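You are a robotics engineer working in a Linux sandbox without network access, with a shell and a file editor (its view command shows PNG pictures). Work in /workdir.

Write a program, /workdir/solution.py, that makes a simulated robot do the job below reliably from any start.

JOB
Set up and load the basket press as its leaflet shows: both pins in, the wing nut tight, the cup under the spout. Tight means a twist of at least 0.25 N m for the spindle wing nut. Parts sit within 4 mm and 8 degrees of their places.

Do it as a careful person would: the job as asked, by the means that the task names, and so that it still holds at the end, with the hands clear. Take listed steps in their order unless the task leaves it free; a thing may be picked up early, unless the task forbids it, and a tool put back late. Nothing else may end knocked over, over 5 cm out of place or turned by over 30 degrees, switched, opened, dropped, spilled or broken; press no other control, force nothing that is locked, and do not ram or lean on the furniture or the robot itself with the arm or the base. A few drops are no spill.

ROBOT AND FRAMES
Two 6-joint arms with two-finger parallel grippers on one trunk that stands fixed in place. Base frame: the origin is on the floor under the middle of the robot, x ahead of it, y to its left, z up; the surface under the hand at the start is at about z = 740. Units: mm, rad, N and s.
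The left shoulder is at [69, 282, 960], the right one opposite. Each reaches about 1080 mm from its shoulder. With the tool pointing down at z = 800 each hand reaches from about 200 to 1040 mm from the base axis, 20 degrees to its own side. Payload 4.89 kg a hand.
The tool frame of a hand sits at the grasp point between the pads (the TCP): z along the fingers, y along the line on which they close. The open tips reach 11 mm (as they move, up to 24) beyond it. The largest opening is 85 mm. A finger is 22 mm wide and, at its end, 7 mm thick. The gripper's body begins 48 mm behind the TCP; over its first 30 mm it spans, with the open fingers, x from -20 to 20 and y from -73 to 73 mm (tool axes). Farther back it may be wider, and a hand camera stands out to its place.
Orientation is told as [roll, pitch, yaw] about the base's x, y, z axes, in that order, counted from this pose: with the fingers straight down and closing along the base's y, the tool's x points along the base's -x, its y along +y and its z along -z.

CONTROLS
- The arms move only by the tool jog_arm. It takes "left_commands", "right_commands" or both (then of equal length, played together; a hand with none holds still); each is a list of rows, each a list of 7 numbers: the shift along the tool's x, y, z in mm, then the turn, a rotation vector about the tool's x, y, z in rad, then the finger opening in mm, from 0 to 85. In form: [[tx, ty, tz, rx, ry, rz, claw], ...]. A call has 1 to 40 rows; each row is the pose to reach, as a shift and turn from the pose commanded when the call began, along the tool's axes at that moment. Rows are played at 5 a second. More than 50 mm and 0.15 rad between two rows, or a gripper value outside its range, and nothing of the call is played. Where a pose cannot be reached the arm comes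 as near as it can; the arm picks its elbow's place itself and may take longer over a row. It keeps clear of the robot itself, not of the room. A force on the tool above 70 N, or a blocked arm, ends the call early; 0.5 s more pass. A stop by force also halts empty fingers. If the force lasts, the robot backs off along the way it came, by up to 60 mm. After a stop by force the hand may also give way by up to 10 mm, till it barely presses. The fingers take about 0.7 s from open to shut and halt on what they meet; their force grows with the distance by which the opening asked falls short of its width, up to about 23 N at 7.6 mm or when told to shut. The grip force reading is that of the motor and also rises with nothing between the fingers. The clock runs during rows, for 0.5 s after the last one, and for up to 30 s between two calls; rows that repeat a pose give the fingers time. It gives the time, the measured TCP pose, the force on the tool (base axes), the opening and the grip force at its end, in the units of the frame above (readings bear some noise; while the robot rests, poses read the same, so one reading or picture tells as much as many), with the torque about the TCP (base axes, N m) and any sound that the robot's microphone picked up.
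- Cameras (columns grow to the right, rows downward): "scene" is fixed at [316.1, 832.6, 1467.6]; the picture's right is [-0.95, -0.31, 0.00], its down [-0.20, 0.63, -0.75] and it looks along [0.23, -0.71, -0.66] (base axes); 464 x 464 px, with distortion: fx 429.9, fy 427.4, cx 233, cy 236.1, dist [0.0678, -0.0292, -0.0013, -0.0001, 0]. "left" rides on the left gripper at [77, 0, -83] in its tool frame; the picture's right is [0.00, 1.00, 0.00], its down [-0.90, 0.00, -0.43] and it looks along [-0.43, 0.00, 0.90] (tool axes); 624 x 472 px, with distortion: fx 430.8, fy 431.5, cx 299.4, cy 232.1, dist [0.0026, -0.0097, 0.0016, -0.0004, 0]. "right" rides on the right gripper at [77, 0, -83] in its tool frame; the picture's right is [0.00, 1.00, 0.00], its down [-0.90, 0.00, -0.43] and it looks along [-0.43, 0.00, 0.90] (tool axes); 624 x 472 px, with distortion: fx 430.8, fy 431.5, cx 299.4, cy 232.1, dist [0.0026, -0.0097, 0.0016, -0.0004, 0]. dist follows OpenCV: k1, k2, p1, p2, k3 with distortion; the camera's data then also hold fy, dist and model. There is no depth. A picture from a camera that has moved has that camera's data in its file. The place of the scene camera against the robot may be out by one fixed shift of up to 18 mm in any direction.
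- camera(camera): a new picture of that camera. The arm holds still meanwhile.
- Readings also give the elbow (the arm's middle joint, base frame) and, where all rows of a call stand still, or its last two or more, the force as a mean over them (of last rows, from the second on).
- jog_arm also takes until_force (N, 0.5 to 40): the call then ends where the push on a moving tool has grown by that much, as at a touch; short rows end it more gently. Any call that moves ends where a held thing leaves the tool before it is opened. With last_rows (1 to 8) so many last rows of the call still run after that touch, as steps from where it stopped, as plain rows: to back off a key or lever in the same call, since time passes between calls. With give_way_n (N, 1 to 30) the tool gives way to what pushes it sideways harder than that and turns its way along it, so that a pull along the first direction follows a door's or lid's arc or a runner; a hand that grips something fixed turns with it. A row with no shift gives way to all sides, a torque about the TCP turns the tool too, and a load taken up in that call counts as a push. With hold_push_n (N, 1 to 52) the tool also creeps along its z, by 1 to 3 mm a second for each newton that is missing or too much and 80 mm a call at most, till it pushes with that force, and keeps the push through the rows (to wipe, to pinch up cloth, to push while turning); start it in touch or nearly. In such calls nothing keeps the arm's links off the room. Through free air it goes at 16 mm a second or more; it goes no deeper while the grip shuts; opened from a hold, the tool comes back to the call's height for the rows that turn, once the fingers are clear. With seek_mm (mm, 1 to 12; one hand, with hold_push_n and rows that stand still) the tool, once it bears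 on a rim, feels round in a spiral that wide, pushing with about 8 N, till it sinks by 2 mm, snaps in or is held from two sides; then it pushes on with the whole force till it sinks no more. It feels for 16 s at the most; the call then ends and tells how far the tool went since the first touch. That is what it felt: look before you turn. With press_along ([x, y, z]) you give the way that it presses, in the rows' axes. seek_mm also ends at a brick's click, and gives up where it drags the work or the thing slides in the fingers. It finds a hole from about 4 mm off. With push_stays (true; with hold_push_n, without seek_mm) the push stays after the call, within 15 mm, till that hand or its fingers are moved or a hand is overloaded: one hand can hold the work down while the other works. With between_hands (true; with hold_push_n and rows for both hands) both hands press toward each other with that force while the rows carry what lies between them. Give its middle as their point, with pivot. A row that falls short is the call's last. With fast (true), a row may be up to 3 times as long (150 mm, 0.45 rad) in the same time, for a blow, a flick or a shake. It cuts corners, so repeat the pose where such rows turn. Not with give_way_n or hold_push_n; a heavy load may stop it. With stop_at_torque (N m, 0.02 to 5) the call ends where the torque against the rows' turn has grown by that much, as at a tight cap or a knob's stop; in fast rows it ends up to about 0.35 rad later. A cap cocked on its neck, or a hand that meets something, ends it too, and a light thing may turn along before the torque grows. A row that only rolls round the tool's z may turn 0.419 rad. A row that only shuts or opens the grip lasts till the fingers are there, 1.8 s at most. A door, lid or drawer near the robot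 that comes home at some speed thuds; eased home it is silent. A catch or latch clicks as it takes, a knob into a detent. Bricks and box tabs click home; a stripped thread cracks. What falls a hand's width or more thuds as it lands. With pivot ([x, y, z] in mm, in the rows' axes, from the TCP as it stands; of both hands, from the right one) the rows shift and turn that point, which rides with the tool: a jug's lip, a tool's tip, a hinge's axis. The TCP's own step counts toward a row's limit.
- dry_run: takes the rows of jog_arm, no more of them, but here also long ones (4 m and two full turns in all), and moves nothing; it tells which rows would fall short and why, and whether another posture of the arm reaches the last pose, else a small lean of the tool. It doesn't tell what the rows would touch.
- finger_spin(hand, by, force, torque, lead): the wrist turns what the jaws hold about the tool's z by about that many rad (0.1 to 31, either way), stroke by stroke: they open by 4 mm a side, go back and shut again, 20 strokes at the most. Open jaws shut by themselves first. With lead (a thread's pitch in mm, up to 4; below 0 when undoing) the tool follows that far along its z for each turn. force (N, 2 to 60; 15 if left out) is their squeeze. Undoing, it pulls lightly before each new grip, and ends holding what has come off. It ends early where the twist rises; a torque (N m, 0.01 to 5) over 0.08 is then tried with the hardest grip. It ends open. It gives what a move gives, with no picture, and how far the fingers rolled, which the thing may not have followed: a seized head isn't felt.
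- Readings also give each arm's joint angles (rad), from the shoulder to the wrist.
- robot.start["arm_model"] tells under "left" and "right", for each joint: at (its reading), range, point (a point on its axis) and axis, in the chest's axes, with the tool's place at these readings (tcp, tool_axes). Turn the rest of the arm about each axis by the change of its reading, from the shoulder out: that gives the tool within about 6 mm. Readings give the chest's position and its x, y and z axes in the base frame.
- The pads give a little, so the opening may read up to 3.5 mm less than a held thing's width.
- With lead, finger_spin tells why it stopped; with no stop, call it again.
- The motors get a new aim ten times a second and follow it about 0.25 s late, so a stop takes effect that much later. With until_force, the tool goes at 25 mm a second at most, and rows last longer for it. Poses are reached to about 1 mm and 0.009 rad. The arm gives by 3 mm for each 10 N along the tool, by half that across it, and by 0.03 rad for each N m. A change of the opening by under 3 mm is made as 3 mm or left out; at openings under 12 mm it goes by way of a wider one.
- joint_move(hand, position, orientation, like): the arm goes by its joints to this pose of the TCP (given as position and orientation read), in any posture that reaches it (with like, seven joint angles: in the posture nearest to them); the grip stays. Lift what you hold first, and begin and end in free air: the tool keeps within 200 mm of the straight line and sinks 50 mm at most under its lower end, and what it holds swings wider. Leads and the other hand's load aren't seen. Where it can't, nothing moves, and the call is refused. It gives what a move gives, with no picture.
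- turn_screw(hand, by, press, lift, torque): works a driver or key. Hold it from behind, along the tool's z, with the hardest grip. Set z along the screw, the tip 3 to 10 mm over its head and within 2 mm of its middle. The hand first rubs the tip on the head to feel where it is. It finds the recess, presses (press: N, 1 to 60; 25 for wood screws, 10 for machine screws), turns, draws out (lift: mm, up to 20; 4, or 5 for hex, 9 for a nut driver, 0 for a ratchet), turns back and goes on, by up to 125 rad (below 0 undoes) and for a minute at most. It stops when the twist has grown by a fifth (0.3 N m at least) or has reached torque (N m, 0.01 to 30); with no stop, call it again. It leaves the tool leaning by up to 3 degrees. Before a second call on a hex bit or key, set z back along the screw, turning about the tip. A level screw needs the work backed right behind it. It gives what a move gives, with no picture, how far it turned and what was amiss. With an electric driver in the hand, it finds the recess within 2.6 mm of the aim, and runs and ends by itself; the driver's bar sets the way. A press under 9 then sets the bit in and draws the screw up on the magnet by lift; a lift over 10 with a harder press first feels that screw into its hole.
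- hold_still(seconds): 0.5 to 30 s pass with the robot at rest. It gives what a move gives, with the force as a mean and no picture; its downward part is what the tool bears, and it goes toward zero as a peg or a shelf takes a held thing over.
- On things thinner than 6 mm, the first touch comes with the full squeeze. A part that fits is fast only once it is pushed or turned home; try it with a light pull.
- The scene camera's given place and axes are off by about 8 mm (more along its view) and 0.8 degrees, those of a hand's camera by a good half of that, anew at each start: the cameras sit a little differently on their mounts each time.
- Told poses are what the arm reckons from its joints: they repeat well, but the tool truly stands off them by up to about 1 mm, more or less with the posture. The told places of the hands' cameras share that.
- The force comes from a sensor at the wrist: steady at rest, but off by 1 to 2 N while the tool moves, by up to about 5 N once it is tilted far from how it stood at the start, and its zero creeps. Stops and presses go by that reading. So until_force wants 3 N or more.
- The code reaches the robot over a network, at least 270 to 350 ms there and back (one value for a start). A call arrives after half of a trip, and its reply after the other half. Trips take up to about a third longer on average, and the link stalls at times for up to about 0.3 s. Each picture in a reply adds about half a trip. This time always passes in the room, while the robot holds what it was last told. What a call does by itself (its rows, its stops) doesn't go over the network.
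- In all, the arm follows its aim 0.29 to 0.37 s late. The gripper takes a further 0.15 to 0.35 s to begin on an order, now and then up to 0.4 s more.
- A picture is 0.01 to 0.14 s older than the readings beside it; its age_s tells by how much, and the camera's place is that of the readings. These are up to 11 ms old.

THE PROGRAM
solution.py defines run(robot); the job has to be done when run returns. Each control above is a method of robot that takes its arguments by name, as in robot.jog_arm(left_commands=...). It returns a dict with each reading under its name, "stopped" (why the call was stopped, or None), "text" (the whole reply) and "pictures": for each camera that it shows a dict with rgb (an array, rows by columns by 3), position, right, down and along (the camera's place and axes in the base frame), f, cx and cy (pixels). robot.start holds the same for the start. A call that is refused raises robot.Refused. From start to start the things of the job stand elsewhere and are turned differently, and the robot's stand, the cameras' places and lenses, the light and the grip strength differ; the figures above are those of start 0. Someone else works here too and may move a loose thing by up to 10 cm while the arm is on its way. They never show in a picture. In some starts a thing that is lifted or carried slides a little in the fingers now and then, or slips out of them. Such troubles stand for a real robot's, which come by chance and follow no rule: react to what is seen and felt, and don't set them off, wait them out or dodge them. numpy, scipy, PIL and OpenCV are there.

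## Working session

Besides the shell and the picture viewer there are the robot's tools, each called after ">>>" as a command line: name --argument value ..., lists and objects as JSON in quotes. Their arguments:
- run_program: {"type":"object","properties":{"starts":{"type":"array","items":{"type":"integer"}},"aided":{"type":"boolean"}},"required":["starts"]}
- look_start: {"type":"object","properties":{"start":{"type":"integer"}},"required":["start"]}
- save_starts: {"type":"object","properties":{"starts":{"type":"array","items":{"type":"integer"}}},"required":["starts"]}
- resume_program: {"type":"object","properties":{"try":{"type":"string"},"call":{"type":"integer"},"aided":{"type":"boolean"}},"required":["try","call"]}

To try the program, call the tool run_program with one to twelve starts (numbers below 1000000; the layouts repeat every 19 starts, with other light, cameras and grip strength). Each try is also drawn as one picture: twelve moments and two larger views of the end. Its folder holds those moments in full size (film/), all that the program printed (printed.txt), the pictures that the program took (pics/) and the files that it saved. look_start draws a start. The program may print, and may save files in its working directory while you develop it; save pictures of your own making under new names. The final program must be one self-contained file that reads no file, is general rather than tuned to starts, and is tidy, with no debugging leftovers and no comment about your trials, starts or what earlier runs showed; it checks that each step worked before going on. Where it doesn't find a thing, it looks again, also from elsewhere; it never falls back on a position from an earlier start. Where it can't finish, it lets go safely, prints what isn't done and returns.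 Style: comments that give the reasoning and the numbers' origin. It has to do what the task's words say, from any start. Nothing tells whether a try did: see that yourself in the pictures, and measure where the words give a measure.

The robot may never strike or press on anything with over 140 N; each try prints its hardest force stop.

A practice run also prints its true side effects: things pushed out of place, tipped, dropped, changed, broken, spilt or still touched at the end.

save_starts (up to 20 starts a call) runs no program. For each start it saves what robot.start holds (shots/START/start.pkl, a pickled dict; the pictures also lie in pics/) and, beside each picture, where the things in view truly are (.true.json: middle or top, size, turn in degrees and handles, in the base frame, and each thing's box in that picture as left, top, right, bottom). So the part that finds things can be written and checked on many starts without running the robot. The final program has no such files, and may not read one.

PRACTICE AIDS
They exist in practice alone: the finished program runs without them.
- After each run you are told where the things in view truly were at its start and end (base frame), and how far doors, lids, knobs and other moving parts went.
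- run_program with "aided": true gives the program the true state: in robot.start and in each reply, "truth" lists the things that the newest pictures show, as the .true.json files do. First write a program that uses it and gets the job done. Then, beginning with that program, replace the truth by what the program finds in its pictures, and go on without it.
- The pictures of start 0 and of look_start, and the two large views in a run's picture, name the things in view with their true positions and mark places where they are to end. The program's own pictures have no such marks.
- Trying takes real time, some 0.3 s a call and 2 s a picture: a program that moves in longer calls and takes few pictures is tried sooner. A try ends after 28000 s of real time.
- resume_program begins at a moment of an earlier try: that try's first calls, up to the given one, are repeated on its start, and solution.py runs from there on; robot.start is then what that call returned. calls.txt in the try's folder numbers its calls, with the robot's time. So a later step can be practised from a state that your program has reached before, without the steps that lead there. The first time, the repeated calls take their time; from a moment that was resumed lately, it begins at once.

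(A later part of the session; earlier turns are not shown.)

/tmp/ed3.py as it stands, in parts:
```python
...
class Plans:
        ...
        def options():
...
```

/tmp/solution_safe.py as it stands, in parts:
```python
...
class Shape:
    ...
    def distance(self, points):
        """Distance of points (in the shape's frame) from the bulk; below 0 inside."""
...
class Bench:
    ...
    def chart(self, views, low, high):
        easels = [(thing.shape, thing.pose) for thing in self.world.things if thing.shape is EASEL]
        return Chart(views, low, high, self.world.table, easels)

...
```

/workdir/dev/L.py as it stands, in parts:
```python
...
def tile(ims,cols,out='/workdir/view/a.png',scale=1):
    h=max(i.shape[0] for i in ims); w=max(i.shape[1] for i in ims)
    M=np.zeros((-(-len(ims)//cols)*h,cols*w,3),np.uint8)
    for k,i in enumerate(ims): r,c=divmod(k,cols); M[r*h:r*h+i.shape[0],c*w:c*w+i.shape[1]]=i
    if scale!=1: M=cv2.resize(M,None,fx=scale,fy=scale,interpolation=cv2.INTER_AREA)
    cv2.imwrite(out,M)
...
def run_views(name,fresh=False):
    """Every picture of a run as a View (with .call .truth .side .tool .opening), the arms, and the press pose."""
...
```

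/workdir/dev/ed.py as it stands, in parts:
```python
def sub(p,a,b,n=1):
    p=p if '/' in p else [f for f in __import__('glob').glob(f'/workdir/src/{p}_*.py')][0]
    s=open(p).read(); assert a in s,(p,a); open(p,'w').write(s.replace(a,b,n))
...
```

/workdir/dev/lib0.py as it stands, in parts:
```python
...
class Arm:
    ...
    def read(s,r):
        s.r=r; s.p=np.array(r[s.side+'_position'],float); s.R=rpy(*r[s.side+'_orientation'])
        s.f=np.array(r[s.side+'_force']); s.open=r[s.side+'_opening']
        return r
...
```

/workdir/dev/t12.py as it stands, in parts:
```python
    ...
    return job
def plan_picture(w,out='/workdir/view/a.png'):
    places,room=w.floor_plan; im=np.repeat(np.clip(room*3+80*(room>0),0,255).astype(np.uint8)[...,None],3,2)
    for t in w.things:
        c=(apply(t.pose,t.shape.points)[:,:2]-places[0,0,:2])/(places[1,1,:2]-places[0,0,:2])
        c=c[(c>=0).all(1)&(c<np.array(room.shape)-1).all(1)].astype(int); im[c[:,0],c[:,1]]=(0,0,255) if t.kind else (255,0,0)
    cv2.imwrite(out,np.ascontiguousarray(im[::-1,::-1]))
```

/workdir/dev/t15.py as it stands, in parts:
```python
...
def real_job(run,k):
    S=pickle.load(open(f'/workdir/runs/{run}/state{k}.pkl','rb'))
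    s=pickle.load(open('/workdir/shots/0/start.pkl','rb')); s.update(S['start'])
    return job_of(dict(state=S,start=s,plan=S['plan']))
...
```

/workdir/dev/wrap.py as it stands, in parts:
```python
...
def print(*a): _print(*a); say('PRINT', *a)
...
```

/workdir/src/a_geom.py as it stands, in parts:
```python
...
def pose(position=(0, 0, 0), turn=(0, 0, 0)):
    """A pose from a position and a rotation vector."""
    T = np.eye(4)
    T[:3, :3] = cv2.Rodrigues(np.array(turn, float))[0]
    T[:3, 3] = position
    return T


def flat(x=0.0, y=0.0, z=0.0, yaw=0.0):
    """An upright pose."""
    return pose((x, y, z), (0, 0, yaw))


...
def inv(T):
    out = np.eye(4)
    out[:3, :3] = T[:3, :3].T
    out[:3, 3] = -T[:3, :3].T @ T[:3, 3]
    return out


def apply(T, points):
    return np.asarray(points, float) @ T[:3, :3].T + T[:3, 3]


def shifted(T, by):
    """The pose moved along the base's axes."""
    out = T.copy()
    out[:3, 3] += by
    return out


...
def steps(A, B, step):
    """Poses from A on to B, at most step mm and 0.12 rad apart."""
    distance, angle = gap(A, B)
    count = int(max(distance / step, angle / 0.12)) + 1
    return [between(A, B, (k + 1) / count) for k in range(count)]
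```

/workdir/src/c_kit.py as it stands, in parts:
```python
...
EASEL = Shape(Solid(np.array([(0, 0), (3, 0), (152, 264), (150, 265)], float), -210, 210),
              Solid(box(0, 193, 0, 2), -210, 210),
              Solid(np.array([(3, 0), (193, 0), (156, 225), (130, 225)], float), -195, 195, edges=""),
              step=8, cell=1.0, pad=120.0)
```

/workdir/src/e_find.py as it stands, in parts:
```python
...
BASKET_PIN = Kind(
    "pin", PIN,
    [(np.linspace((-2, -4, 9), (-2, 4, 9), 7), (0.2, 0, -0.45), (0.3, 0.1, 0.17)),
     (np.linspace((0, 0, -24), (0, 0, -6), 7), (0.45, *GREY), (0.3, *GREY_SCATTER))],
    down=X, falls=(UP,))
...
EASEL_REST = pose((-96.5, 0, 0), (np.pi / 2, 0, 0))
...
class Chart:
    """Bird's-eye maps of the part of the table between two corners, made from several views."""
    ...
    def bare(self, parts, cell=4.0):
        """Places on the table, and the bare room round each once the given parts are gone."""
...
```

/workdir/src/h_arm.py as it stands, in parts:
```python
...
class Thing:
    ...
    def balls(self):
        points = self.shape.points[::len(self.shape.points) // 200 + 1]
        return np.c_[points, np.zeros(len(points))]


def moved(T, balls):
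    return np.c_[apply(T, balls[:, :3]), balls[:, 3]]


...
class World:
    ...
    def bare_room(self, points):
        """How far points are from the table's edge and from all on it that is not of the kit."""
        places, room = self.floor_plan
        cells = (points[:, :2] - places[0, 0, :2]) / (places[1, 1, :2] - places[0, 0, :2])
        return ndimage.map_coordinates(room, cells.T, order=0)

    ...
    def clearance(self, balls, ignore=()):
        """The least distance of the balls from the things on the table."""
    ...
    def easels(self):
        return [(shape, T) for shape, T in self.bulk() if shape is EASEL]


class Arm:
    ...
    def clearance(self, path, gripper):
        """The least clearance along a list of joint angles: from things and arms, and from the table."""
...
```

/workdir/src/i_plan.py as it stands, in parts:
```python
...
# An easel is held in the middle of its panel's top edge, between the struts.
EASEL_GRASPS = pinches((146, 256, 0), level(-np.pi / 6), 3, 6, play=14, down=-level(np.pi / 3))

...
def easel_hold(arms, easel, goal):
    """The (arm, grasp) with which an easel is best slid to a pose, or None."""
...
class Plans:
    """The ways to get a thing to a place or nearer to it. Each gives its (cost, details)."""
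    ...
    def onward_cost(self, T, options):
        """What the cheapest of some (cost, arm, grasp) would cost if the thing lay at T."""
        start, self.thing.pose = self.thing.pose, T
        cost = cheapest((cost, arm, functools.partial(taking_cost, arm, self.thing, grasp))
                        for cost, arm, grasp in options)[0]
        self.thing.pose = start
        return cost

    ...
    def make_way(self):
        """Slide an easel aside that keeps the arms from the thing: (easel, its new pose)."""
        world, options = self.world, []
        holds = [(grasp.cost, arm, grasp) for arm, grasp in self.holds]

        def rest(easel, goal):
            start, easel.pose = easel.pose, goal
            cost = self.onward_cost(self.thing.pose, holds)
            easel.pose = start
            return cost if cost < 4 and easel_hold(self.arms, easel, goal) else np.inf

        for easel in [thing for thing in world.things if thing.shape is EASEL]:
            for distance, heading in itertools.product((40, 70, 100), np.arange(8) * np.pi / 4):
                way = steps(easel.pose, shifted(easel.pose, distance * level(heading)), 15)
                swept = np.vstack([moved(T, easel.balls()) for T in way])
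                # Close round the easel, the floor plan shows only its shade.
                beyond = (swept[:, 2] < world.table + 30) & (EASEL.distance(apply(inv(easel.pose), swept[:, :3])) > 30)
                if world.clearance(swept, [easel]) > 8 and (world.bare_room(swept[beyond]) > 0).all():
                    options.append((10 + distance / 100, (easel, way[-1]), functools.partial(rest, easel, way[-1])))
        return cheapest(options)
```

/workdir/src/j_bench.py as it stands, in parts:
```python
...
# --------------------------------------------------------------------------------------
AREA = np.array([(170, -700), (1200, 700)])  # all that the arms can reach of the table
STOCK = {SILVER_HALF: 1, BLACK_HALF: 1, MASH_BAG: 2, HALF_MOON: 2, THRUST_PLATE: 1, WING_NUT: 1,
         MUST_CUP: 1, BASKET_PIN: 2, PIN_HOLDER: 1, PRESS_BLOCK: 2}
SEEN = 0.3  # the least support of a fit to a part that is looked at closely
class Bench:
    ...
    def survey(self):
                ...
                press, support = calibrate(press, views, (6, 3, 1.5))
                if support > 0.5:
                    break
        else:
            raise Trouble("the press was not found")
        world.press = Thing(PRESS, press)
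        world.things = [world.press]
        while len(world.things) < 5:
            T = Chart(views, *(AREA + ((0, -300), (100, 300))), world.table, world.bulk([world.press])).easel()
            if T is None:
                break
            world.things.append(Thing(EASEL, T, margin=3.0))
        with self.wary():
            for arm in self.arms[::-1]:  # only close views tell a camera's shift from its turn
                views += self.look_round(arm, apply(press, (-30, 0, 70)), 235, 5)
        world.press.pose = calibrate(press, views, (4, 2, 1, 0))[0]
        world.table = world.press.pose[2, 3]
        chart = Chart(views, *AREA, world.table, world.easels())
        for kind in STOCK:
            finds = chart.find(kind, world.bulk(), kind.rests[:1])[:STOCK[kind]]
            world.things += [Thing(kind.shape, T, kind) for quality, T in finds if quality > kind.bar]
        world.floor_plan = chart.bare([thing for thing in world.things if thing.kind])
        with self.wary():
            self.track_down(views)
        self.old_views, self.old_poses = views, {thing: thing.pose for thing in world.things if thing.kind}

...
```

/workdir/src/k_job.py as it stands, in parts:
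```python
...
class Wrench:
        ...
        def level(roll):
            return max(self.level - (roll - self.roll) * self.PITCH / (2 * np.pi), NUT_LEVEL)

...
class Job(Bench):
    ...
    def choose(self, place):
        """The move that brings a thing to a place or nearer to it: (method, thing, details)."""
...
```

```bash
cd /workdir; sed -n 1,60p dev/L.py; ls runs | tr '\n' ' '; ls shots | tr '\n' ' '
```

```text
# load the sources into one namespace, plus helpers for offline work
import pickle,glob,json,sys,time,os
for _f in sorted(glob.glob('/workdir/src/[a-z]_*.py')): exec(compile(open(_f).read(),_f,'exec'))
np.set_printoptions(precision=2,suppress=True,linewidth=170)
Z66=np.zeros((6,6))
def load_survey(n):
    L=pickle.load(open(f'/workdir/dev/surv/{n}.pkl','rb'))
    lens={s:Lens() for s in('left','right','scene')}
    views=[View(l['pic'],lens[l['side']],Z66,[(FINGER,l['tool']@T) for T in finger_poses(85)] if 'tool' in l else []) for l in L]
    truth={}
    for f in glob.glob(f'/workdir/shots/{n}/pics/*.true.json'):
        for t in json.load(open(f))['things']: truth[(t['name'],tuple(t['centre']))]=t
    for l in L:
        for t in l['truth'] or []: truth[(t['name'],tuple(t['centre']))]=t
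    return views,lens,list(truth.values())
def draw(view,items,scale=1):
    im=cv2.resize(np.clip(view.image,0,255).astype(np.uint8)[...,::-1],None,fx=scale,fy=scale,interpolation=cv2.INTER_CUBIC).copy()
    for shape,T in items:
        idx=shape.seen_from(apply(inv(T),view.eye))
        for p in view.project(apply(T,shape.points[idx])):
            if abs(p).max()<5000: cv2.circle(im,tuple(np.rint((p+.5)*scale-.5).astype(int).tolist()),0 if scale<2 else 1,(0,255,0),-1)
    return im
def tile(ims,cols,out='/workdir/view/a.png',scale=1):
    h=max(i.shape[0] for i in ims); w=max(i.shape[1] for i in ims)
    M=np.zeros((-(-len(ims)//cols)*h,cols*w,3),np.uint8)
    for k,i in enumerate(ims): r,c=divmod(k,cols); M[r*h:r*h+i.shape[0],c*w:c*w+i.shape[1]]=i
    if scale!=1: M=cv2.resize(M,None,fx=scale,fy=scale,interpolation=cv2.INTER_AREA)
    cv2.imwrite(out,M)
def calibrated_survey(n):
    views,lens,truth=load_survey(n)
    P,offs=pickle.load(open('/workdir/dev/surv/cal.pkl','rb'))[n]
    for k in lens: lens[k].offset=offs[k]
    return views,lens,truth,P
def true_pose(t):
    x,y,z=t['centre']; a=np.radians(t['yaw']); n=t['name']
    if 'half' in n and 'board' not in n: return flat(x,y,740,a+np.pi/2)@flat(-26)
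    if 'bag' in n: return flat(x,y,740,a+np.pi/2)@flat(-25.5)
    if 'board' in n: return flat(x,y,740,a+np.pi/2)@flat(-25.5)
    if n=='press block': return flat(x,y,740,a-np.pi/2)
    if n=='basket pin': return flat(x,y,z,a-np.pi/2)@pose(turn=(0,np.pi/2,0))@flat(z=7)
    return flat(x,y,740,a)
class _R: pass
def run_views(name,fresh=False):
    """Every picture of a run as a View (with .call .truth .side .tool .opening), the arms, and the press pose."""
    s,L=pickle.load(open(f'/workdir/runs/{name}/log.pkl','rb')); r=_R(); r.start=s; w=World(740.)
    arms={k:Arm(r,k,w) for k in('left','right')}; arms['left'].other,arms['right'].other=arms['right'],arms['left']
    out=[]
    for i,(n,k,rep) in enumerate(L):
        if n=='camera':
            a=arms[k['camera']]; v=View(rep['pictures'][a.side],a.lens,a.screws,a.fingers()+a.other.fingers())
            v.call,v.truth,v.side,v.told_tool,v.opening=i+1,rep.get('truth'),a.side,a.told,a.opening; out.append(v)
        elif rep:
            for a in arms.values(): a.note(rep)
    f=f'/workdir/runs/{name}/cal.pkl'
    if fresh or not os.path.exists(f):
        V=out[:22]; learn_wood(V[:12],740); P=Chart(V[:12],*AREA,740).matches(THE_PRESS,THE_PRESS.rests[0])[0]; P=fit(PRESS,P,V[:12],(5,5,0.01,1e-5,1e-5,0.04))[0]
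        P,s1=calibrate(P,V[:12],(6,3,1.5)); P,s2=calibrate(P,V,(4,2,1,0)); pickle.dump((P,s1,s2,[vars(a.lens) for a in arms.values()]),open(f,'wb'))
    P,s1,s2,ls=pickle.load(open(f,'rb'))
    for a,l in zip(arms.values(),ls): vars(a.lens).update(l)
    for v in out: v.tool=v.lens.correction(v.screws)@v.told_tool
002_start2 003_start0 004_start0 005_start0 006_start0 007_start0 007_start1 007_start2 007_start3 007_start4 007_start5 007_start6 007_start7 007_start8 007_start9 008_start10 008_start11 008_start12 008_start13 008_start14 008_start15 008_start16 008_start17 008_start18 009_start0 010_start3 010_start4 010_start7 011_start3 012_start3 013_start3 014_start3 015_start19 015_start20 015_start21 015_start22 015_start23 015_start24 015_start25 015_start26 015_start27 015_start28 015_start29 015_start30 016_start38 016_start41 016_start42 016_start45 016_start46 016_start47 016_start48 016_start49 016_start51 016_start53 016_start54 017_start57 017_start60 017_start61 017_start64 018_start65 018_start67 018_start69 018_start70 018_start71 018_start74 018_start75 018_start76 018_start77 018_start78 018_start81 018_start82 019_start76 020_start65 020_start67 020_start69 020_start70 020_start71 020_start74 020_start75 020_start77 020_start78 020_start81 020_start82 021_start65 022_start65 023_start65 024_start78 025_start96 026_start101 026_start102 026_start103 026_start104 026_start105 026_start106 026_start107 026_start108 026_start109 026_start97 026_start98 026_start99 027_start0 027_start11 027_start13 027_start16 027_start3 027_start4 027_start6 027_start9 028_start110 029_start5 0 1 10 11 12 13 14 15 16 17 18 2 3 4 5 6 7 8 9 
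```

View /workdir/runs/020_start81/pics/000_scene.png

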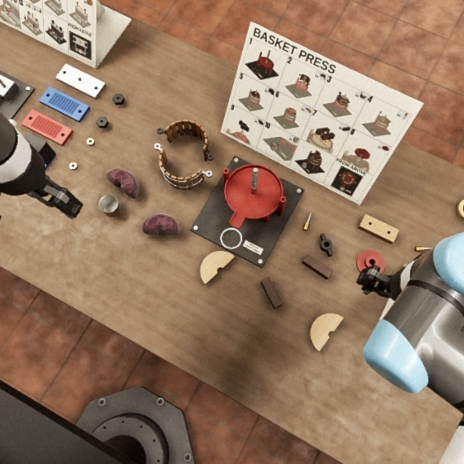

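```bash
cd /workdir; cat > /tmp/a9.py <<'EOF'
_s=open("/workdir/dev/t15.py").read(); exec(_s[:_s.rindex("if __na"+"me__")])
job=real_job('020_start81',3); world=w=job.world
out=run_views('020_start81'); V=out[0][:22]
t0=time.time()
ch=Chart(V,AREA[0]+(0,-300),AREA[1]+(100,300),740,w.easels())
w.floor_plan=ch.bare([t for t in w.things if t.kind and not t.place]); print(time.time()-t0)
_p=open('/workdir/dev/t12.py').read(); exec(_p[_p.index('def plan_picture'):]); 
room=w.floor_plan[1]
im=np.clip(room*6,0,255).astype(np.uint8)[::-1,::-1]
im=cv2.cvtColor(cv2.resize(im,None,fx=2,fy=2),cv2.COLOR_GRAY2BGR)
tile([im]+[cv2.resize(np.clip(v.image,0,255).astype(np.uint8)[...,::-1],None,fx=.8,fy=.8) for v in (V[10],V[11])],1)
EOF
python /tmp/a9.py
```

```text
0.41758275032043457
```

View /workdir/view/a.png

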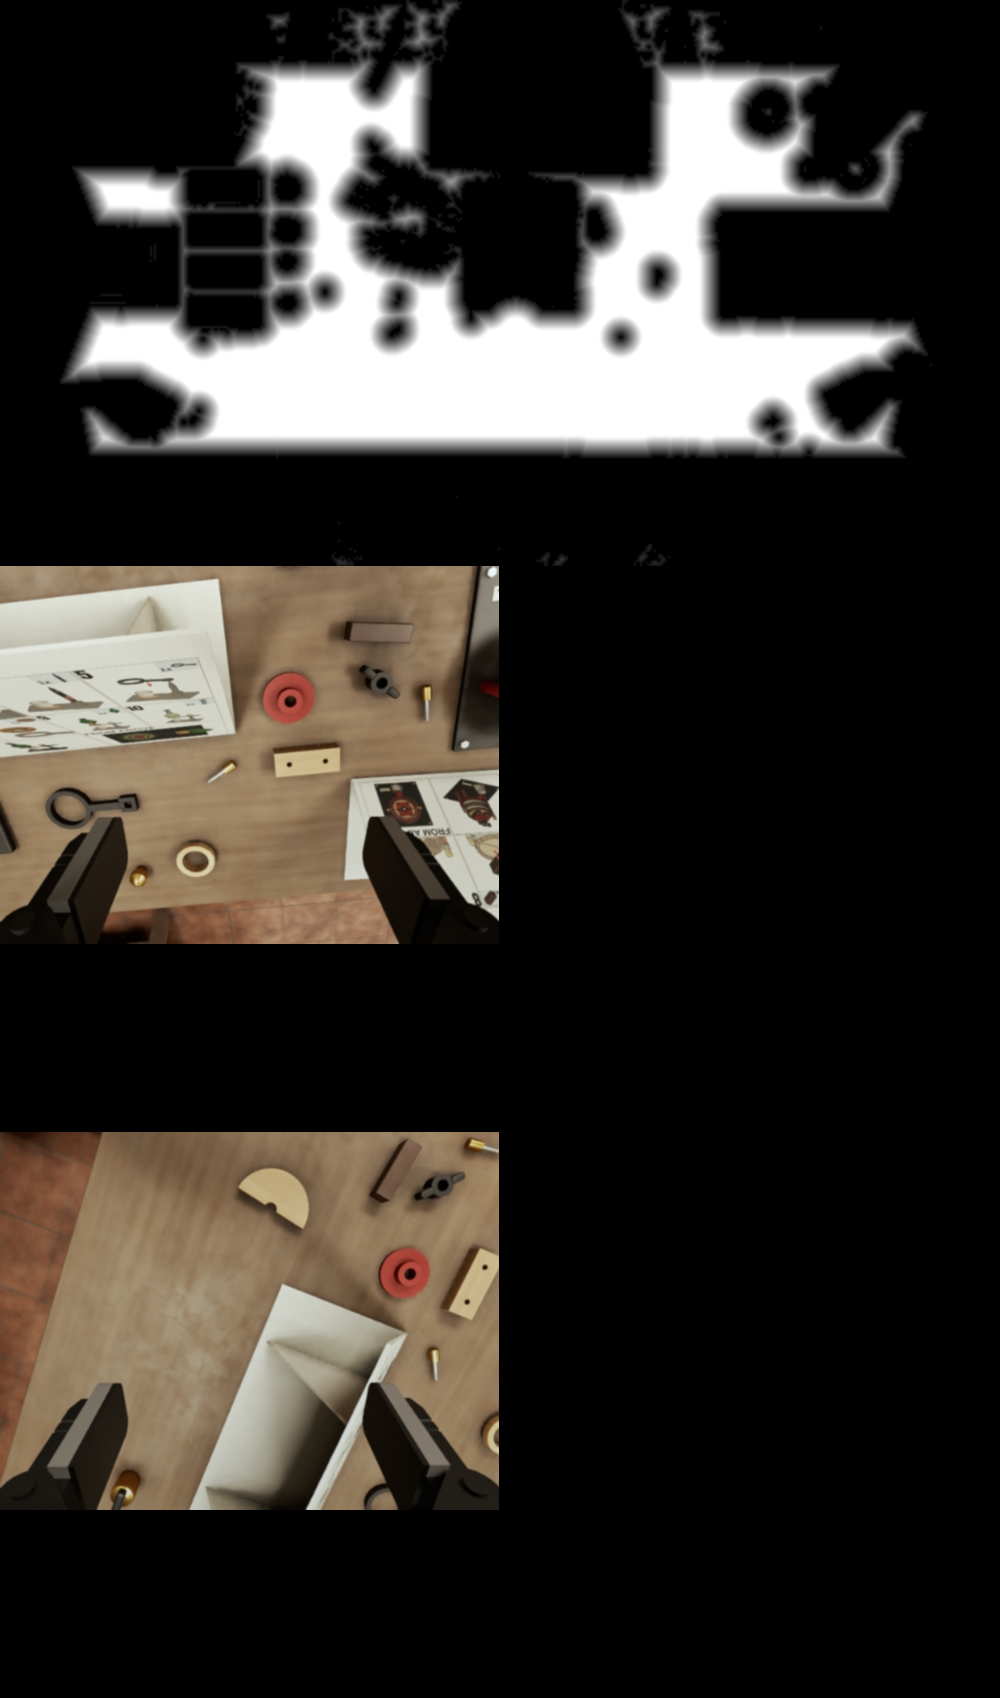

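```bash
cd /workdir; cat > /tmp/a8.py <<'EOF'
_s=open("/workdir/dev/t15.py").read(); exec(_s[:_s.rindex("if __na"+"me__")])
job=real_job('020_start81',3); world=w=job.world
t=next(t for t in w.things if t.kind is BASKET_PIN and not t.place)
plan=Plans(job.arms,t,job.places[3],[])
holds=[(g.cost,a,g) for a,g in plan.holds]
easel=w.things[2]
print(easel.pose, apply(easel.pose,[(96,0,-210),(96,0,210)]))
for end, turn in itertools.product((-210,-120,120,210),(-.4,-.3,-.2,.2,.3,.4)):
    P=flat(*apply(easel.pose,(96,0,end)))
    way = steps(easel.pose, P@flat(yaw=turn)@inv(P)@easel.pose, 15)
    swept = np.vstack([moved(T, easel.balls()) for T in way])
    beyond = (swept[:, 2] < world.table + 30) & (EASEL.distance(apply(inv(easel.pose), swept[:, :3])) > 30)
    start, easel.pose = easel.pose, way[-1]
    cost = plan.onward_cost(t.pose, holds)
    easel.pose = start
    print(end, turn, len(way), 'clear %.1f'%world.clearance(swept,[easel]), 'bare', (world.bare_room(swept[beyond]) > 0).mean().round(2) if beyond.any() else None, beyond.sum(), 'cost %.1f'%cost, bool(easel_hold(job.arms,easel,way[-1])))
EOF
python /tmp/a8.py; cat src/a_geom.py | sed -n 55,103p
```

```text
[[  -1.     -0.      0.    867.04]
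 [   0.     -0.      1.   -661.29]
 [  -0.      1.      0.    740.  ]
 [   0.      0.      0.      1.  ]] [[ 770.82 -871.19  740.  ]
 [ 771.27 -451.19  740.  ]]
-210 -0.4 7 clear 0.7 bare 0.62 234 cost inf True
-210 -0.3 5 clear 1.2 bare 0.82 130 cost inf True
-210 -0.2 4 clear -2.1 bare 0.96 75 cost inf True
-210 0.2 4 clear 37.1 bare 0.95 40 cost inf True
-210 0.3 5 clear 39.3 bare 0.86 74 cost 0.2 True
-210 0.4 7 clear 39.9 bare 0.76 131 cost 0.2 True
-120 -0.4 5 clear 2.1 bare 0.94 106 cost inf True
-120 -0.3 4 clear 1.4 bare 1.0 67 cost inf True
-120 -0.2 3 clear 0.5 bare 1.0 33 cost inf True
-120 0.2 3 clear 34.4 bare 1.0 20 cost inf True
-120 0.3 4 clear 36.3 bare 1.0 36 cost 4.8 True
-120 0.4 5 clear 37.6 bare 0.95 63 cost 0.2 True
120 -0.4 5 clear 31.1 bare 0.24 68 cost inf True
120 -0.3 4 clear 31.1 bare 0.14 43 cost inf True
120 -0.2 3 clear 32.4 bare 0.09 22 cost inf True
120 0.2 3 clear 27.2 bare 0.07 44 cost inf True
120 0.3 4 clear 20.1 bare 0.13 85 cost inf True
120 0.4 5 clear 15.7 bare 0.22 130 cost inf True
210 -0.4 7 clear 40.0 bare 0.39 138 cost inf True
210 -0.3 5 clear 40.0 bare 0.32 80 cost inf True
210 -0.2 4 clear 40.0 bare 0.22 45 cost inf True
210 0.2 4 clear 29.6 bare 0.21 91 cost inf True
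210 0.3 5 clear 22.3 bare 0.3 153 cost inf True
210 0.4 7 clear 14.4 bare 0.28 250 cost inf True

def turn_of(T):
    return Rotation.from_matrix(T[:3, :3]).as_rotvec()


def twist_of(T):
    return np.r_[T[:3, 3], turn_of(T)]


def yaw_of(T):
    return np.arctan2(T[1, 0] - T[0, 1], T[0, 0] + T[1, 1])


def tilt_of(T):
    return np.arccos(np.clip(T[2, 2], -1, 1))


def wrap(angle, period=2 * np.pi):
    return (angle + period / 2) % period - period / 2


def unit(v):
    v = np.asarray(v, float)
    return v / np.maximum(np.linalg.norm(v, axis=-1, keepdims=True), 1e-9)


def level(heading):
    return np.array([np.cos(heading), np.sin(heading), 0])


def gap(A, B):
    """Distance and angle between two poses."""
    D = inv(A) @ B
    return np.linalg.norm(D[:3, 3]), np.linalg.norm(turn_of(D))


def between(A, B, share):
    """The pose part of the way from A to B: straight line, steady turn."""
    D = inv(A) @ B
    return A @ pose(D[:3, 3] * share, turn_of(D) * share)


def steps(A, B, step):
    """Poses from A on to B, at most step mm and 0.12 rad apart."""
    distance, angle = gap(A, B)
    count = int(max(distance / step, angle / 0.12)) + 1
    return [between(A, B, (k + 1) / count) for k in range(count)]
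```

```bash
cd /workdir; cat dev/ed.py; cat > /tmp/e1.py <<'EOF'
exec(open('/workdir/dev/ed.py').read())
sub('i','''            for distance, heading in itertools.product((40, 70, 100), np.arange(8) * np.pi / 4):
                way = steps(easel.pose, shifted(easel.pose, distance * level(heading)), 15)
''','''            for x, y, turn in itertools.product((-100, -60, 0, 60, 100), (-70, 0, 70), (-0.3, 0, 0.3)):
                way = steps(easel.pose, easel.pose @ inv(EASEL_REST) @ flat(x, y, yaw=turn) @ EASEL_REST, 15)
''')
sub('i','''                    options.append((10 + distance / 100, (easel, way[-1]), functools.partial(rest, easel, way[-1])))
''','''                    options.append((10 + np.hypot(x, y) / 100 + abs(turn), (easel, way[-1]),
                                    functools.partial(rest, easel, way[-1])))
''')
sub('i','''level(-np.pi / 6), 3, 6, play=14''','''level(-np.pi / 6), 3, 18, play=14''')
sub('j','''AREA = np.array([(170, -700), (1200, 700)])  # all that the arms can reach of the table
''','''AREA = np.array([(170, -700), (1200, 700)])  # all that the arms can reach of the table
SURROUNDS = AREA + ((0, -300), (100, 300))  # an easel that stands here may still reach into that
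''')
sub('j','''Chart(views, *(AREA + ((0, -300), (100, 300))), world.table''','''Chart(views, *SURROUNDS, world.table''')
sub('j','''        world.floor_plan = chart.bare([thing for thing in world.things if thing.kind])
''','''        parts = [thing for thing in world.things if thing.kind]
        world.floor_plan = Chart(views, *SURROUNDS, world.table, world.easels()).bare(parts)
''')
EOF
python /tmp/e1.py; cat > /tmp/a7.py <<'EOF'
_s=open("/workdir/dev/t15.py").read(); exec(_s[:_s.rindex("if __na"+"me__")])
job=real_job('020_start81',3); w=job.world
out=run_views('020_start81'); V=out[0][:22]
w.floor_plan=Chart(V,*SURROUNDS,740,w.easels()).bare([t for t in w.things if t.kind and not t.place])
t=next(t for t in w.things if t.kind is BASKET_PIN and not t.place)
t0=time.time(); m,th,d=job.choose(job.places[3]); print(m.__name__,time.time()-t0)
e,goal=d; D=EASEL_REST@inv(e.pose)@goal@inv(EASEL_REST); print(D.round(2))
a,g=easel_hold(job.arms,e,goal); print(a.side,g.cost,(e.pose@g.tool).round(2))
EOF
python /tmp/a7.py; cat dev/build.py
```

```text
def sub(p,a,b,n=1):
    p=p if '/' in p else [f for f in __import__('glob').glob(f'/workdir/src/{p}_*.py')][0]
    s=open(p).read(); assert a in s,(p,a); open(p,'w').write(s.replace(a,b,n))
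def span(p,a,z,b):
    """replace from the start of a up to (not including) z"""
    p=p if '/' in p else [f for f in __import__('glob').glob(f'/workdir/src/{p}_*.py')][0]
    s=open(p).read(); i=s.index(a); j=s.index(z,i+1) if z else len(s); open(p,'w').write(s[:i]+b+s[j:])
make_way 1.7455801963806152
[[ 0.96 -0.3  -0.   60.  ]
 [ 0.3   0.96  0.   -0.  ]
 [-0.    0.    1.   -0.  ]
 [ 0.    0.    0.    1.  ]]
right 0.0 [[   0.      0.87    0.5   717.73]
 [   1.     -0.     -0.   -661.13]
 [   0.      0.5    -0.87 1001.74]
 [   0.      0.      0.      1.  ]]
import sys,glob,base64,zlib,argparse,os
p=argparse.ArgumentParser(); p.add_argument('--last',type=int,default=99); p.add_argument('--resume'); p.add_argument('--first',type=int,default=0)
p.add_argument('--verbose',action='store_true'); p.add_argument('--final',action='store_true'); p.add_argument('--nolog',action='store_true'); p.add_argument('--extra'); a=p.parse_args()
s=''.join(open(f).read() for f in sorted(glob.glob('/workdir/src/[a-z]_*.py')))
if not a.final:
    R=''
    if a.resume:
        import pickle
        b=open(f'/workdir/runs/{a.resume}/state{a.first}.pkl','rb').read(); R=base64.b64encode(zlib.compress(b)).decode(); print('resume at call',pickle.loads(b)['calls'])
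    s+=f'\n\nFIRST={a.first}; LAST={a.last}; VERBOSE={a.verbose}; KEEP={not a.nolog}\nRESUME={R!r}\n'+open('/workdir/dev/wrap.py').read()
    if a.extra: s+=open(a.extra).read()
compile(s,'solution.py','exec'); open('/workdir/solution.py','w').write(s)
```

```bash
cd /workdir; cat dev/wrap.py; python dev/build.py --last 3
```

```text
# ---------------- development wrapper (never part of the final file) ----------------
import pickle, time as _time, traceback, base64, zlib, os
np.set_printoptions(precision=2, suppress=True, linewidth=200)
LOG = []; TRUTH = {}; STATE = dict(calls=0, clock=0)
class Spy:
    def __init__(s, r): s.r = r; s.start = r.start; s.Refused = r.Refused
    def __getattr__(s, name):
        def call(**k):
            rep = getattr(s.r, name)(**k); STATE['calls'] += 1
            STATE['clock'] = rep.get('clock', STATE['clock'])
            if rep.get('truth') is not None and name == 'camera': TRUTH['now'] = rep['truth']
            LOG.append((name, k, {a: b for a, b in rep.items() if a != 'text' or rep.get('stopped')}))
            if name != 'camera':
                side = 'left' if 'left_commands' in k or k.get('hand') == 'left' else 'right'
                snd = [l for l in rep['text'].splitlines() if 'sound' in l.lower() or 'heard' in l.lower()]
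                if rep['stopped'] or snd or VERBOSE:
                    say('   ', name, side, len(k.get(side + '_commands', ())), {a: b for a, b in k.items() if 'commands' not in a}, np.array(rep[side + '_position']), 'F', np.array(rep[side + '_force']), 'T', np.array(rep[side + '_wrist_torque']), 'op', rep[side + '_opening'], rep[side + '_grasp_force'], (rep['stopped'] or '')[:70], *snd)
            return rep
        return call
_print = print; TRACE = open('trace.txt', 'w')
def say(*a): _print(' '.join(' '.join(map(str, (f"[{STATE['calls']} {STATE['clock']:.0f}s]", *a))).replace('np.float64', '').replace('array', '').split()), file=TRACE, flush=True)
def print(*a): _print(*a); say('PRINT', *a)
def brief(T): return f"{T[:3,3]} {np.degrees(turn_of(T))}"
NAMES = {id(k.shape): k.name for k in STOCK}; NAMES[id(PRESS)] = 'press'; NAMES[id(EASEL)] = 'easel'
FITS = []; QUIET = [False]
_fit = fit
def fit(shape, guess, views, spread, others=(), axes=None):
    T, s = _fit(shape, guess, views, spread, others, axes)
    if views and not QUIET[0] and not (shape is NUT and s < 0.5 and len(others)):
        say('  fit', NAMES.get(id(shape)), f'{len(views)}v sup {s:.2f} moved', apply(T, shape.middle) - apply(guess, shape.middle), np.degrees(turn_of(T @ inv(guess))))
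        v = views[0]; im = np.clip(v.image, 0, 255).astype(np.uint8)[..., ::-1].copy()
        pts = apply(T, shape.points[shape.seen_from(apply(inv(T), v.eye))]); pts = pts[v.shows(pts, others)]
        for p in np.rint(v.project(pts)).astype(int): im[p[1], p[0]] = (0, 255, 0)
        cv2.imwrite(f"fit_{STATE['calls']:03d}_{len(FITS):03d}_{NAMES.get(id(shape),'x').split()[-1]}.png", im); FITS.append(1)
    return T, s
def quiet(cls, name):
    f = getattr(cls, name)
    def g(*a, **k):
        old = QUIET[0]; QUIET[0] = True
        try: return f(*a, **k)
        finally: QUIET[0] = old
    setattr(cls, name, g)
quiet(Bench, 'survey'); quiet(Hunt, 'identify'); quiet(Chart, 'find')
_calibrate = calibrate
def calibrate(press, views, reaches):
    P, s = _calibrate(press, views, reaches)
    say('calibrate', len(views), f'sup {s:.2f}', brief(P), [(l.offset[:3, 3], l.zeros * 1000) for l in dict.fromkeys(v.lens for v in views)])
    return P, s
_find = Chart.find
def find(self, kind, *a):
    r = _find(self, kind, *a); say('  find', kind.name, [(round(q, 2), apply(T, kind.shape.middle).round(), round(np.degrees(tilt_of(T)))) for q, T in r[:3]]); return r
Chart.find = find
def traced(cls, name, show):
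    f = getattr(cls, name, None)
    if f is None: return
    def g(*a, **k):
        t = _time.process_time(); r = f(*a, **k); say(name, show(a, r), f'({_time.process_time()-t:.1f}s)'); return r
    setattr(cls, name, g)
traced(Job, 'slide_easel', lambda a, r: f"now {a[1].pose[:3,3]} goal {a[2][:3,3]} {gap(a[1].pose, a[2])}")
traced(Job, 'choose', lambda a, r: f"{a[1].name}: {r[0].__name__} at {r[1].middle.round()} {getattr(r[2][0], 'side', '')} " + (f"w{r[2][1].width} cost {r[2][1].cost:.2f} lean {np.degrees(slant_of(r[1].pose@r[2][1].tool)):.0f} G {brief(r[2][1].tool)}" if isinstance(r[2][1], Grasp) else f"{r[2][-1]}"))
traced(Job, 'take', lambda a, r: f"opening {a[1].opening} squeeze {a[1].squeeze} force {a[1].force}")
traced(Job, 'touch_down', lambda a, r: f"{r:.2f} force {a[1].force}")
def truth_of(thing):
    key = thing.kind.name.split()[-1] if 'hooped' not in thing.kind.name else thing.kind.name.split()[0]
    c = [t for t in TRUTH.get('now', []) if key in t['name'].replace('-', ' ').split() and ('pin block' not in t['name'])]
    if not c: return ''
    t = min(c, key=lambda t: np.linalg.norm(thing.middle - t['centre'])); return f"ERR {(thing.middle - t['centre']).round(1)} TRUE {t['centre']} yaw {t['yaw']} tilt {t['tilt']}"
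traced(Job, 'measure', lambda a, r: f"{a[1].name} {brief(inv(a[1].pose) @ r)} err {a[1].error(r)[0]:.1f}mm {np.degrees(a[1].error(r)[1]):.1f}deg " + truth_of(a[1].thing))
traced(Job, 'sits', lambda a, r: f"{a[1].name} {r}")
traced(Job, 'seat', lambda a, r: f"{a[2].name} {r}")
traced(Job, 'see_again', lambda a, r: f"{a[1].middle} " + truth_of(a[1]))
traced(Job, 'see_hold', lambda a, r: f"{a[1].held.middle} slide {brief(a[1].hold @ a[1].grasp.tool)} " + truth_of(a[1].held))
traced(Job, 'thread_pin', lambda a, r: f"{r} left {a[1].tool[2,3]-a[2][2,3]:.1f} force {a[1].force}")
traced(Job, 'review', lambda a, r: f"{a[1]}")
traced(Job, 'examine', lambda a, r: f'{a[1].name} {apply(a[2], a[1].shape.middle)} missing {a[0].missing(a[1])} last {brief(a[0].world.things[-1].pose)} ' + (truth_of(a[0].world.things[-1]) if a[0].world.things[-1].kind else ''))
traced(Hunt, 'identify', lambda a, r: f'{a[0].kind.name} q {r[0]:.2f} {apply(r[1], a[0].kind.shape.middle)} tilt {np.degrees(tilt_of(r[1])):.0f}')
traced(Hunt, 'climb', lambda a, r: f'{a[0].kind.name} {len(a[0].views)}v {len(a[1])} spots score {r[0]:.2f} {apply(r[1], a[0].kind.shape.middle)}')
traced(Job, 'search', lambda a, r: f"{a[1].name}")
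traced(Wrench, 'pull_tight', lambda a, r: f'{r} level {a[0].level:.1f} ' + str([l[2][a[0].arm.side + '_wrist_torque'][2] for l in LOG[-14:]]))
traced(Job, 'put_aside', lambda a, r: "")
traced(Bench, 'survey', lambda a, r: [(t.middle.round(), round(np.degrees(yaw_of(t.pose @ inv(EASEL_REST))))) for t in a[0].world.things if t.shape is EASEL])
def dump_state(job):
    kinds = list(STOCK); w = job.world
    return dict(table=w.table, things=[(kinds.index(t.kind) if t.kind else 'P' if t.shape is PRESS else 'E', t.pose, t.margin, job.places.index(t.place) if t.place else None) for t in w.things],
                lens=[(vars(a.lens), a.mount) for a in job.arms], plan=[x.astype(np.float32) for x in w.floor_plan], calls=STATE['calls'], start={k: v for k, v in job.arms[0].robot.start.items() if k in ('arm_model', 'chest position', 'chest axes')})
def load_state(job, S):
    kinds = list(STOCK); w = job.world; w.table = S['table']; w.unseen = 0; w.things = []
    for k, T, m, p in S['things']:
        t = Thing(PRESS if k == 'P' else EASEL if k == 'E' else kinds[k].shape, T, None if isinstance(k, str) else kinds[k], m)
        if p is not None: t.place = job.places[p]; job.places[p].thing = t; t.place.done = True
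        w.things.append(t)
    w.press = w.things[0]; w.floor_plan = S['plan']; STATE['calls'] = S['calls']
    for a, (l, mount) in zip(job.arms, S['lens']): vars(a.lens).update(l); a.mount = mount
_run = run
def run(robot):
    robot = Spy(robot); t0 = _time.time()
    class Stop(BaseException): pass
    _fill, _survey = Job.fill, Job.survey
    def fill(job, place, *a):
        k = job.places.index(place)
        if k < FIRST: return
        if k > LAST: raise Stop
        job.arms[0].send([job.arms[0].aim])
        pickle.dump(dump_state(job), open(f'state{k}.pkl', 'wb')); say('=====', k, place.name, f'real {_time.time()-t0:.0f}s')
        return _fill(job, place, *a)
    Job.fill = fill
    if RESUME:
        S = pickle.loads(zlib.decompress(base64.b64decode(RESUME)))
        pic = dict(rgb=np.zeros((8, 8, 3)), f=1, cx=0, cy=0, right=(1, 0, 0), down=(0, 1, 0), along=(0, 0, 1), position=(0, 0, 0))
        robot.start = {**robot.start, **S['start'], 'pictures': dict(left=pic, right=pic)}
        Job.survey = lambda job: load_state(job, S)
    try: _run(robot)
    except Stop: pass
    except Exception: print(traceback.format_exc()[-1500:])
    finally:
        say(f'end, real {_time.time()-t0:.0f}s cpu {_time.process_time():.0f}s')
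        if KEEP: pickle.dump((robot.start, LOG), open('log.pkl', 'wb'))
traced(Job, 'slide', lambda a, r: f"{a[1].side} shift {a[4]} lean {np.degrees(slant_of(a[3])):.0f}")
```

>>> run_program --starts '[81]' --aided true

```text
start 81: the program ran to its end; ended at 496 s after 173 calls; force stops 0; side effects: ws leaflet was pushed out of place; picture: runs/030_start81/film.png
truly, at the start (base frame, mm): black-hooped basket half middle [902.0, 182.0, 776.0], turned -91.0 degrees; silver-hooped basket half middle [804.0, 161.0, 776.0], turned 89.0 degrees; basket pin middle [925.0, -478.0, 747.0], turned -149.0 degrees; mash bag middle [662.0, 130.0, 766.0], turned -62.0 degrees; half-moon board middle [638.0, -33.0, 747.0], turned -17.0 degrees; press block middle [753.0, -264.0, 753.0], turned 173.0 degrees; basket pin middle [851.0, -191.0, 747.0], turned -82.0 degrees; mash bag middle [719.0, 272.0, 766.0], turned -99.0 degrees; half-moon board middle [625.0, -339.0, 747.0], turned -10.0 degrees; press block middle [641.0, -194.0, 753.0], turned 144.0 degrees; thrust plate middle [826.0, -375.0, 751.0], turned -63.0 degrees; must cup middle [642.0, 270.0, 761.0], turned 78.0 degrees; spindle wing nut middle [814.0, -258.0, 752.0], turned -132.0 degrees; siphon leaflet middle [771.0, -660.0, 873.0], turned 90.0 degrees; pin block middle [915.0, -355.0, 751.0], turned -90.0 degrees
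truly, at the end (base frame, mm): black-hooped basket half middle [861.0, -40.0, 842.0], turned -90.0 degrees; silver-hooped basket half middle [809.0, -41.0, 842.0], turned 91.0 degrees; basket pin middle [834.0, 37.0, 860.0], turned -11.0 degrees; mash bag middle [662.0, 130.0, 766.0], turned -62.0 degrees; half-moon board middle [638.0, -33.0, 747.0], turned -17.0 degrees; press block middle [753.0, -264.0, 753.0], turned 173.0 degrees; basket pin middle [835.0, -118.0, 860.0], turned 134.0 degrees; mash bag middle [719.0, 272.0, 766.0], turned -99.0 degrees; half-moon board middle [625.0, -339.0, 747.0], turned -10.0 degrees; press block middle [641.0, -194.0, 753.0], turned 144.0 degrees; thrust plate middle [826.0, -375.0, 751.0], turned -63.0 degrees; must cup middle [642.0, 270.0, 761.0], turned 78.0 degrees; spindle wing nut middle [814.0, -258.0, 752.0], turned -132.0 degrees; thrust collar middle [777.0, 425.0, 744.0], turned -90.0 degrees; star nut middle [921.0, 425.0, 750.0], turned -90.0 degrees; thrust collar middle [695.0, 425.0, 744.0], turned -90.0 degrees
```

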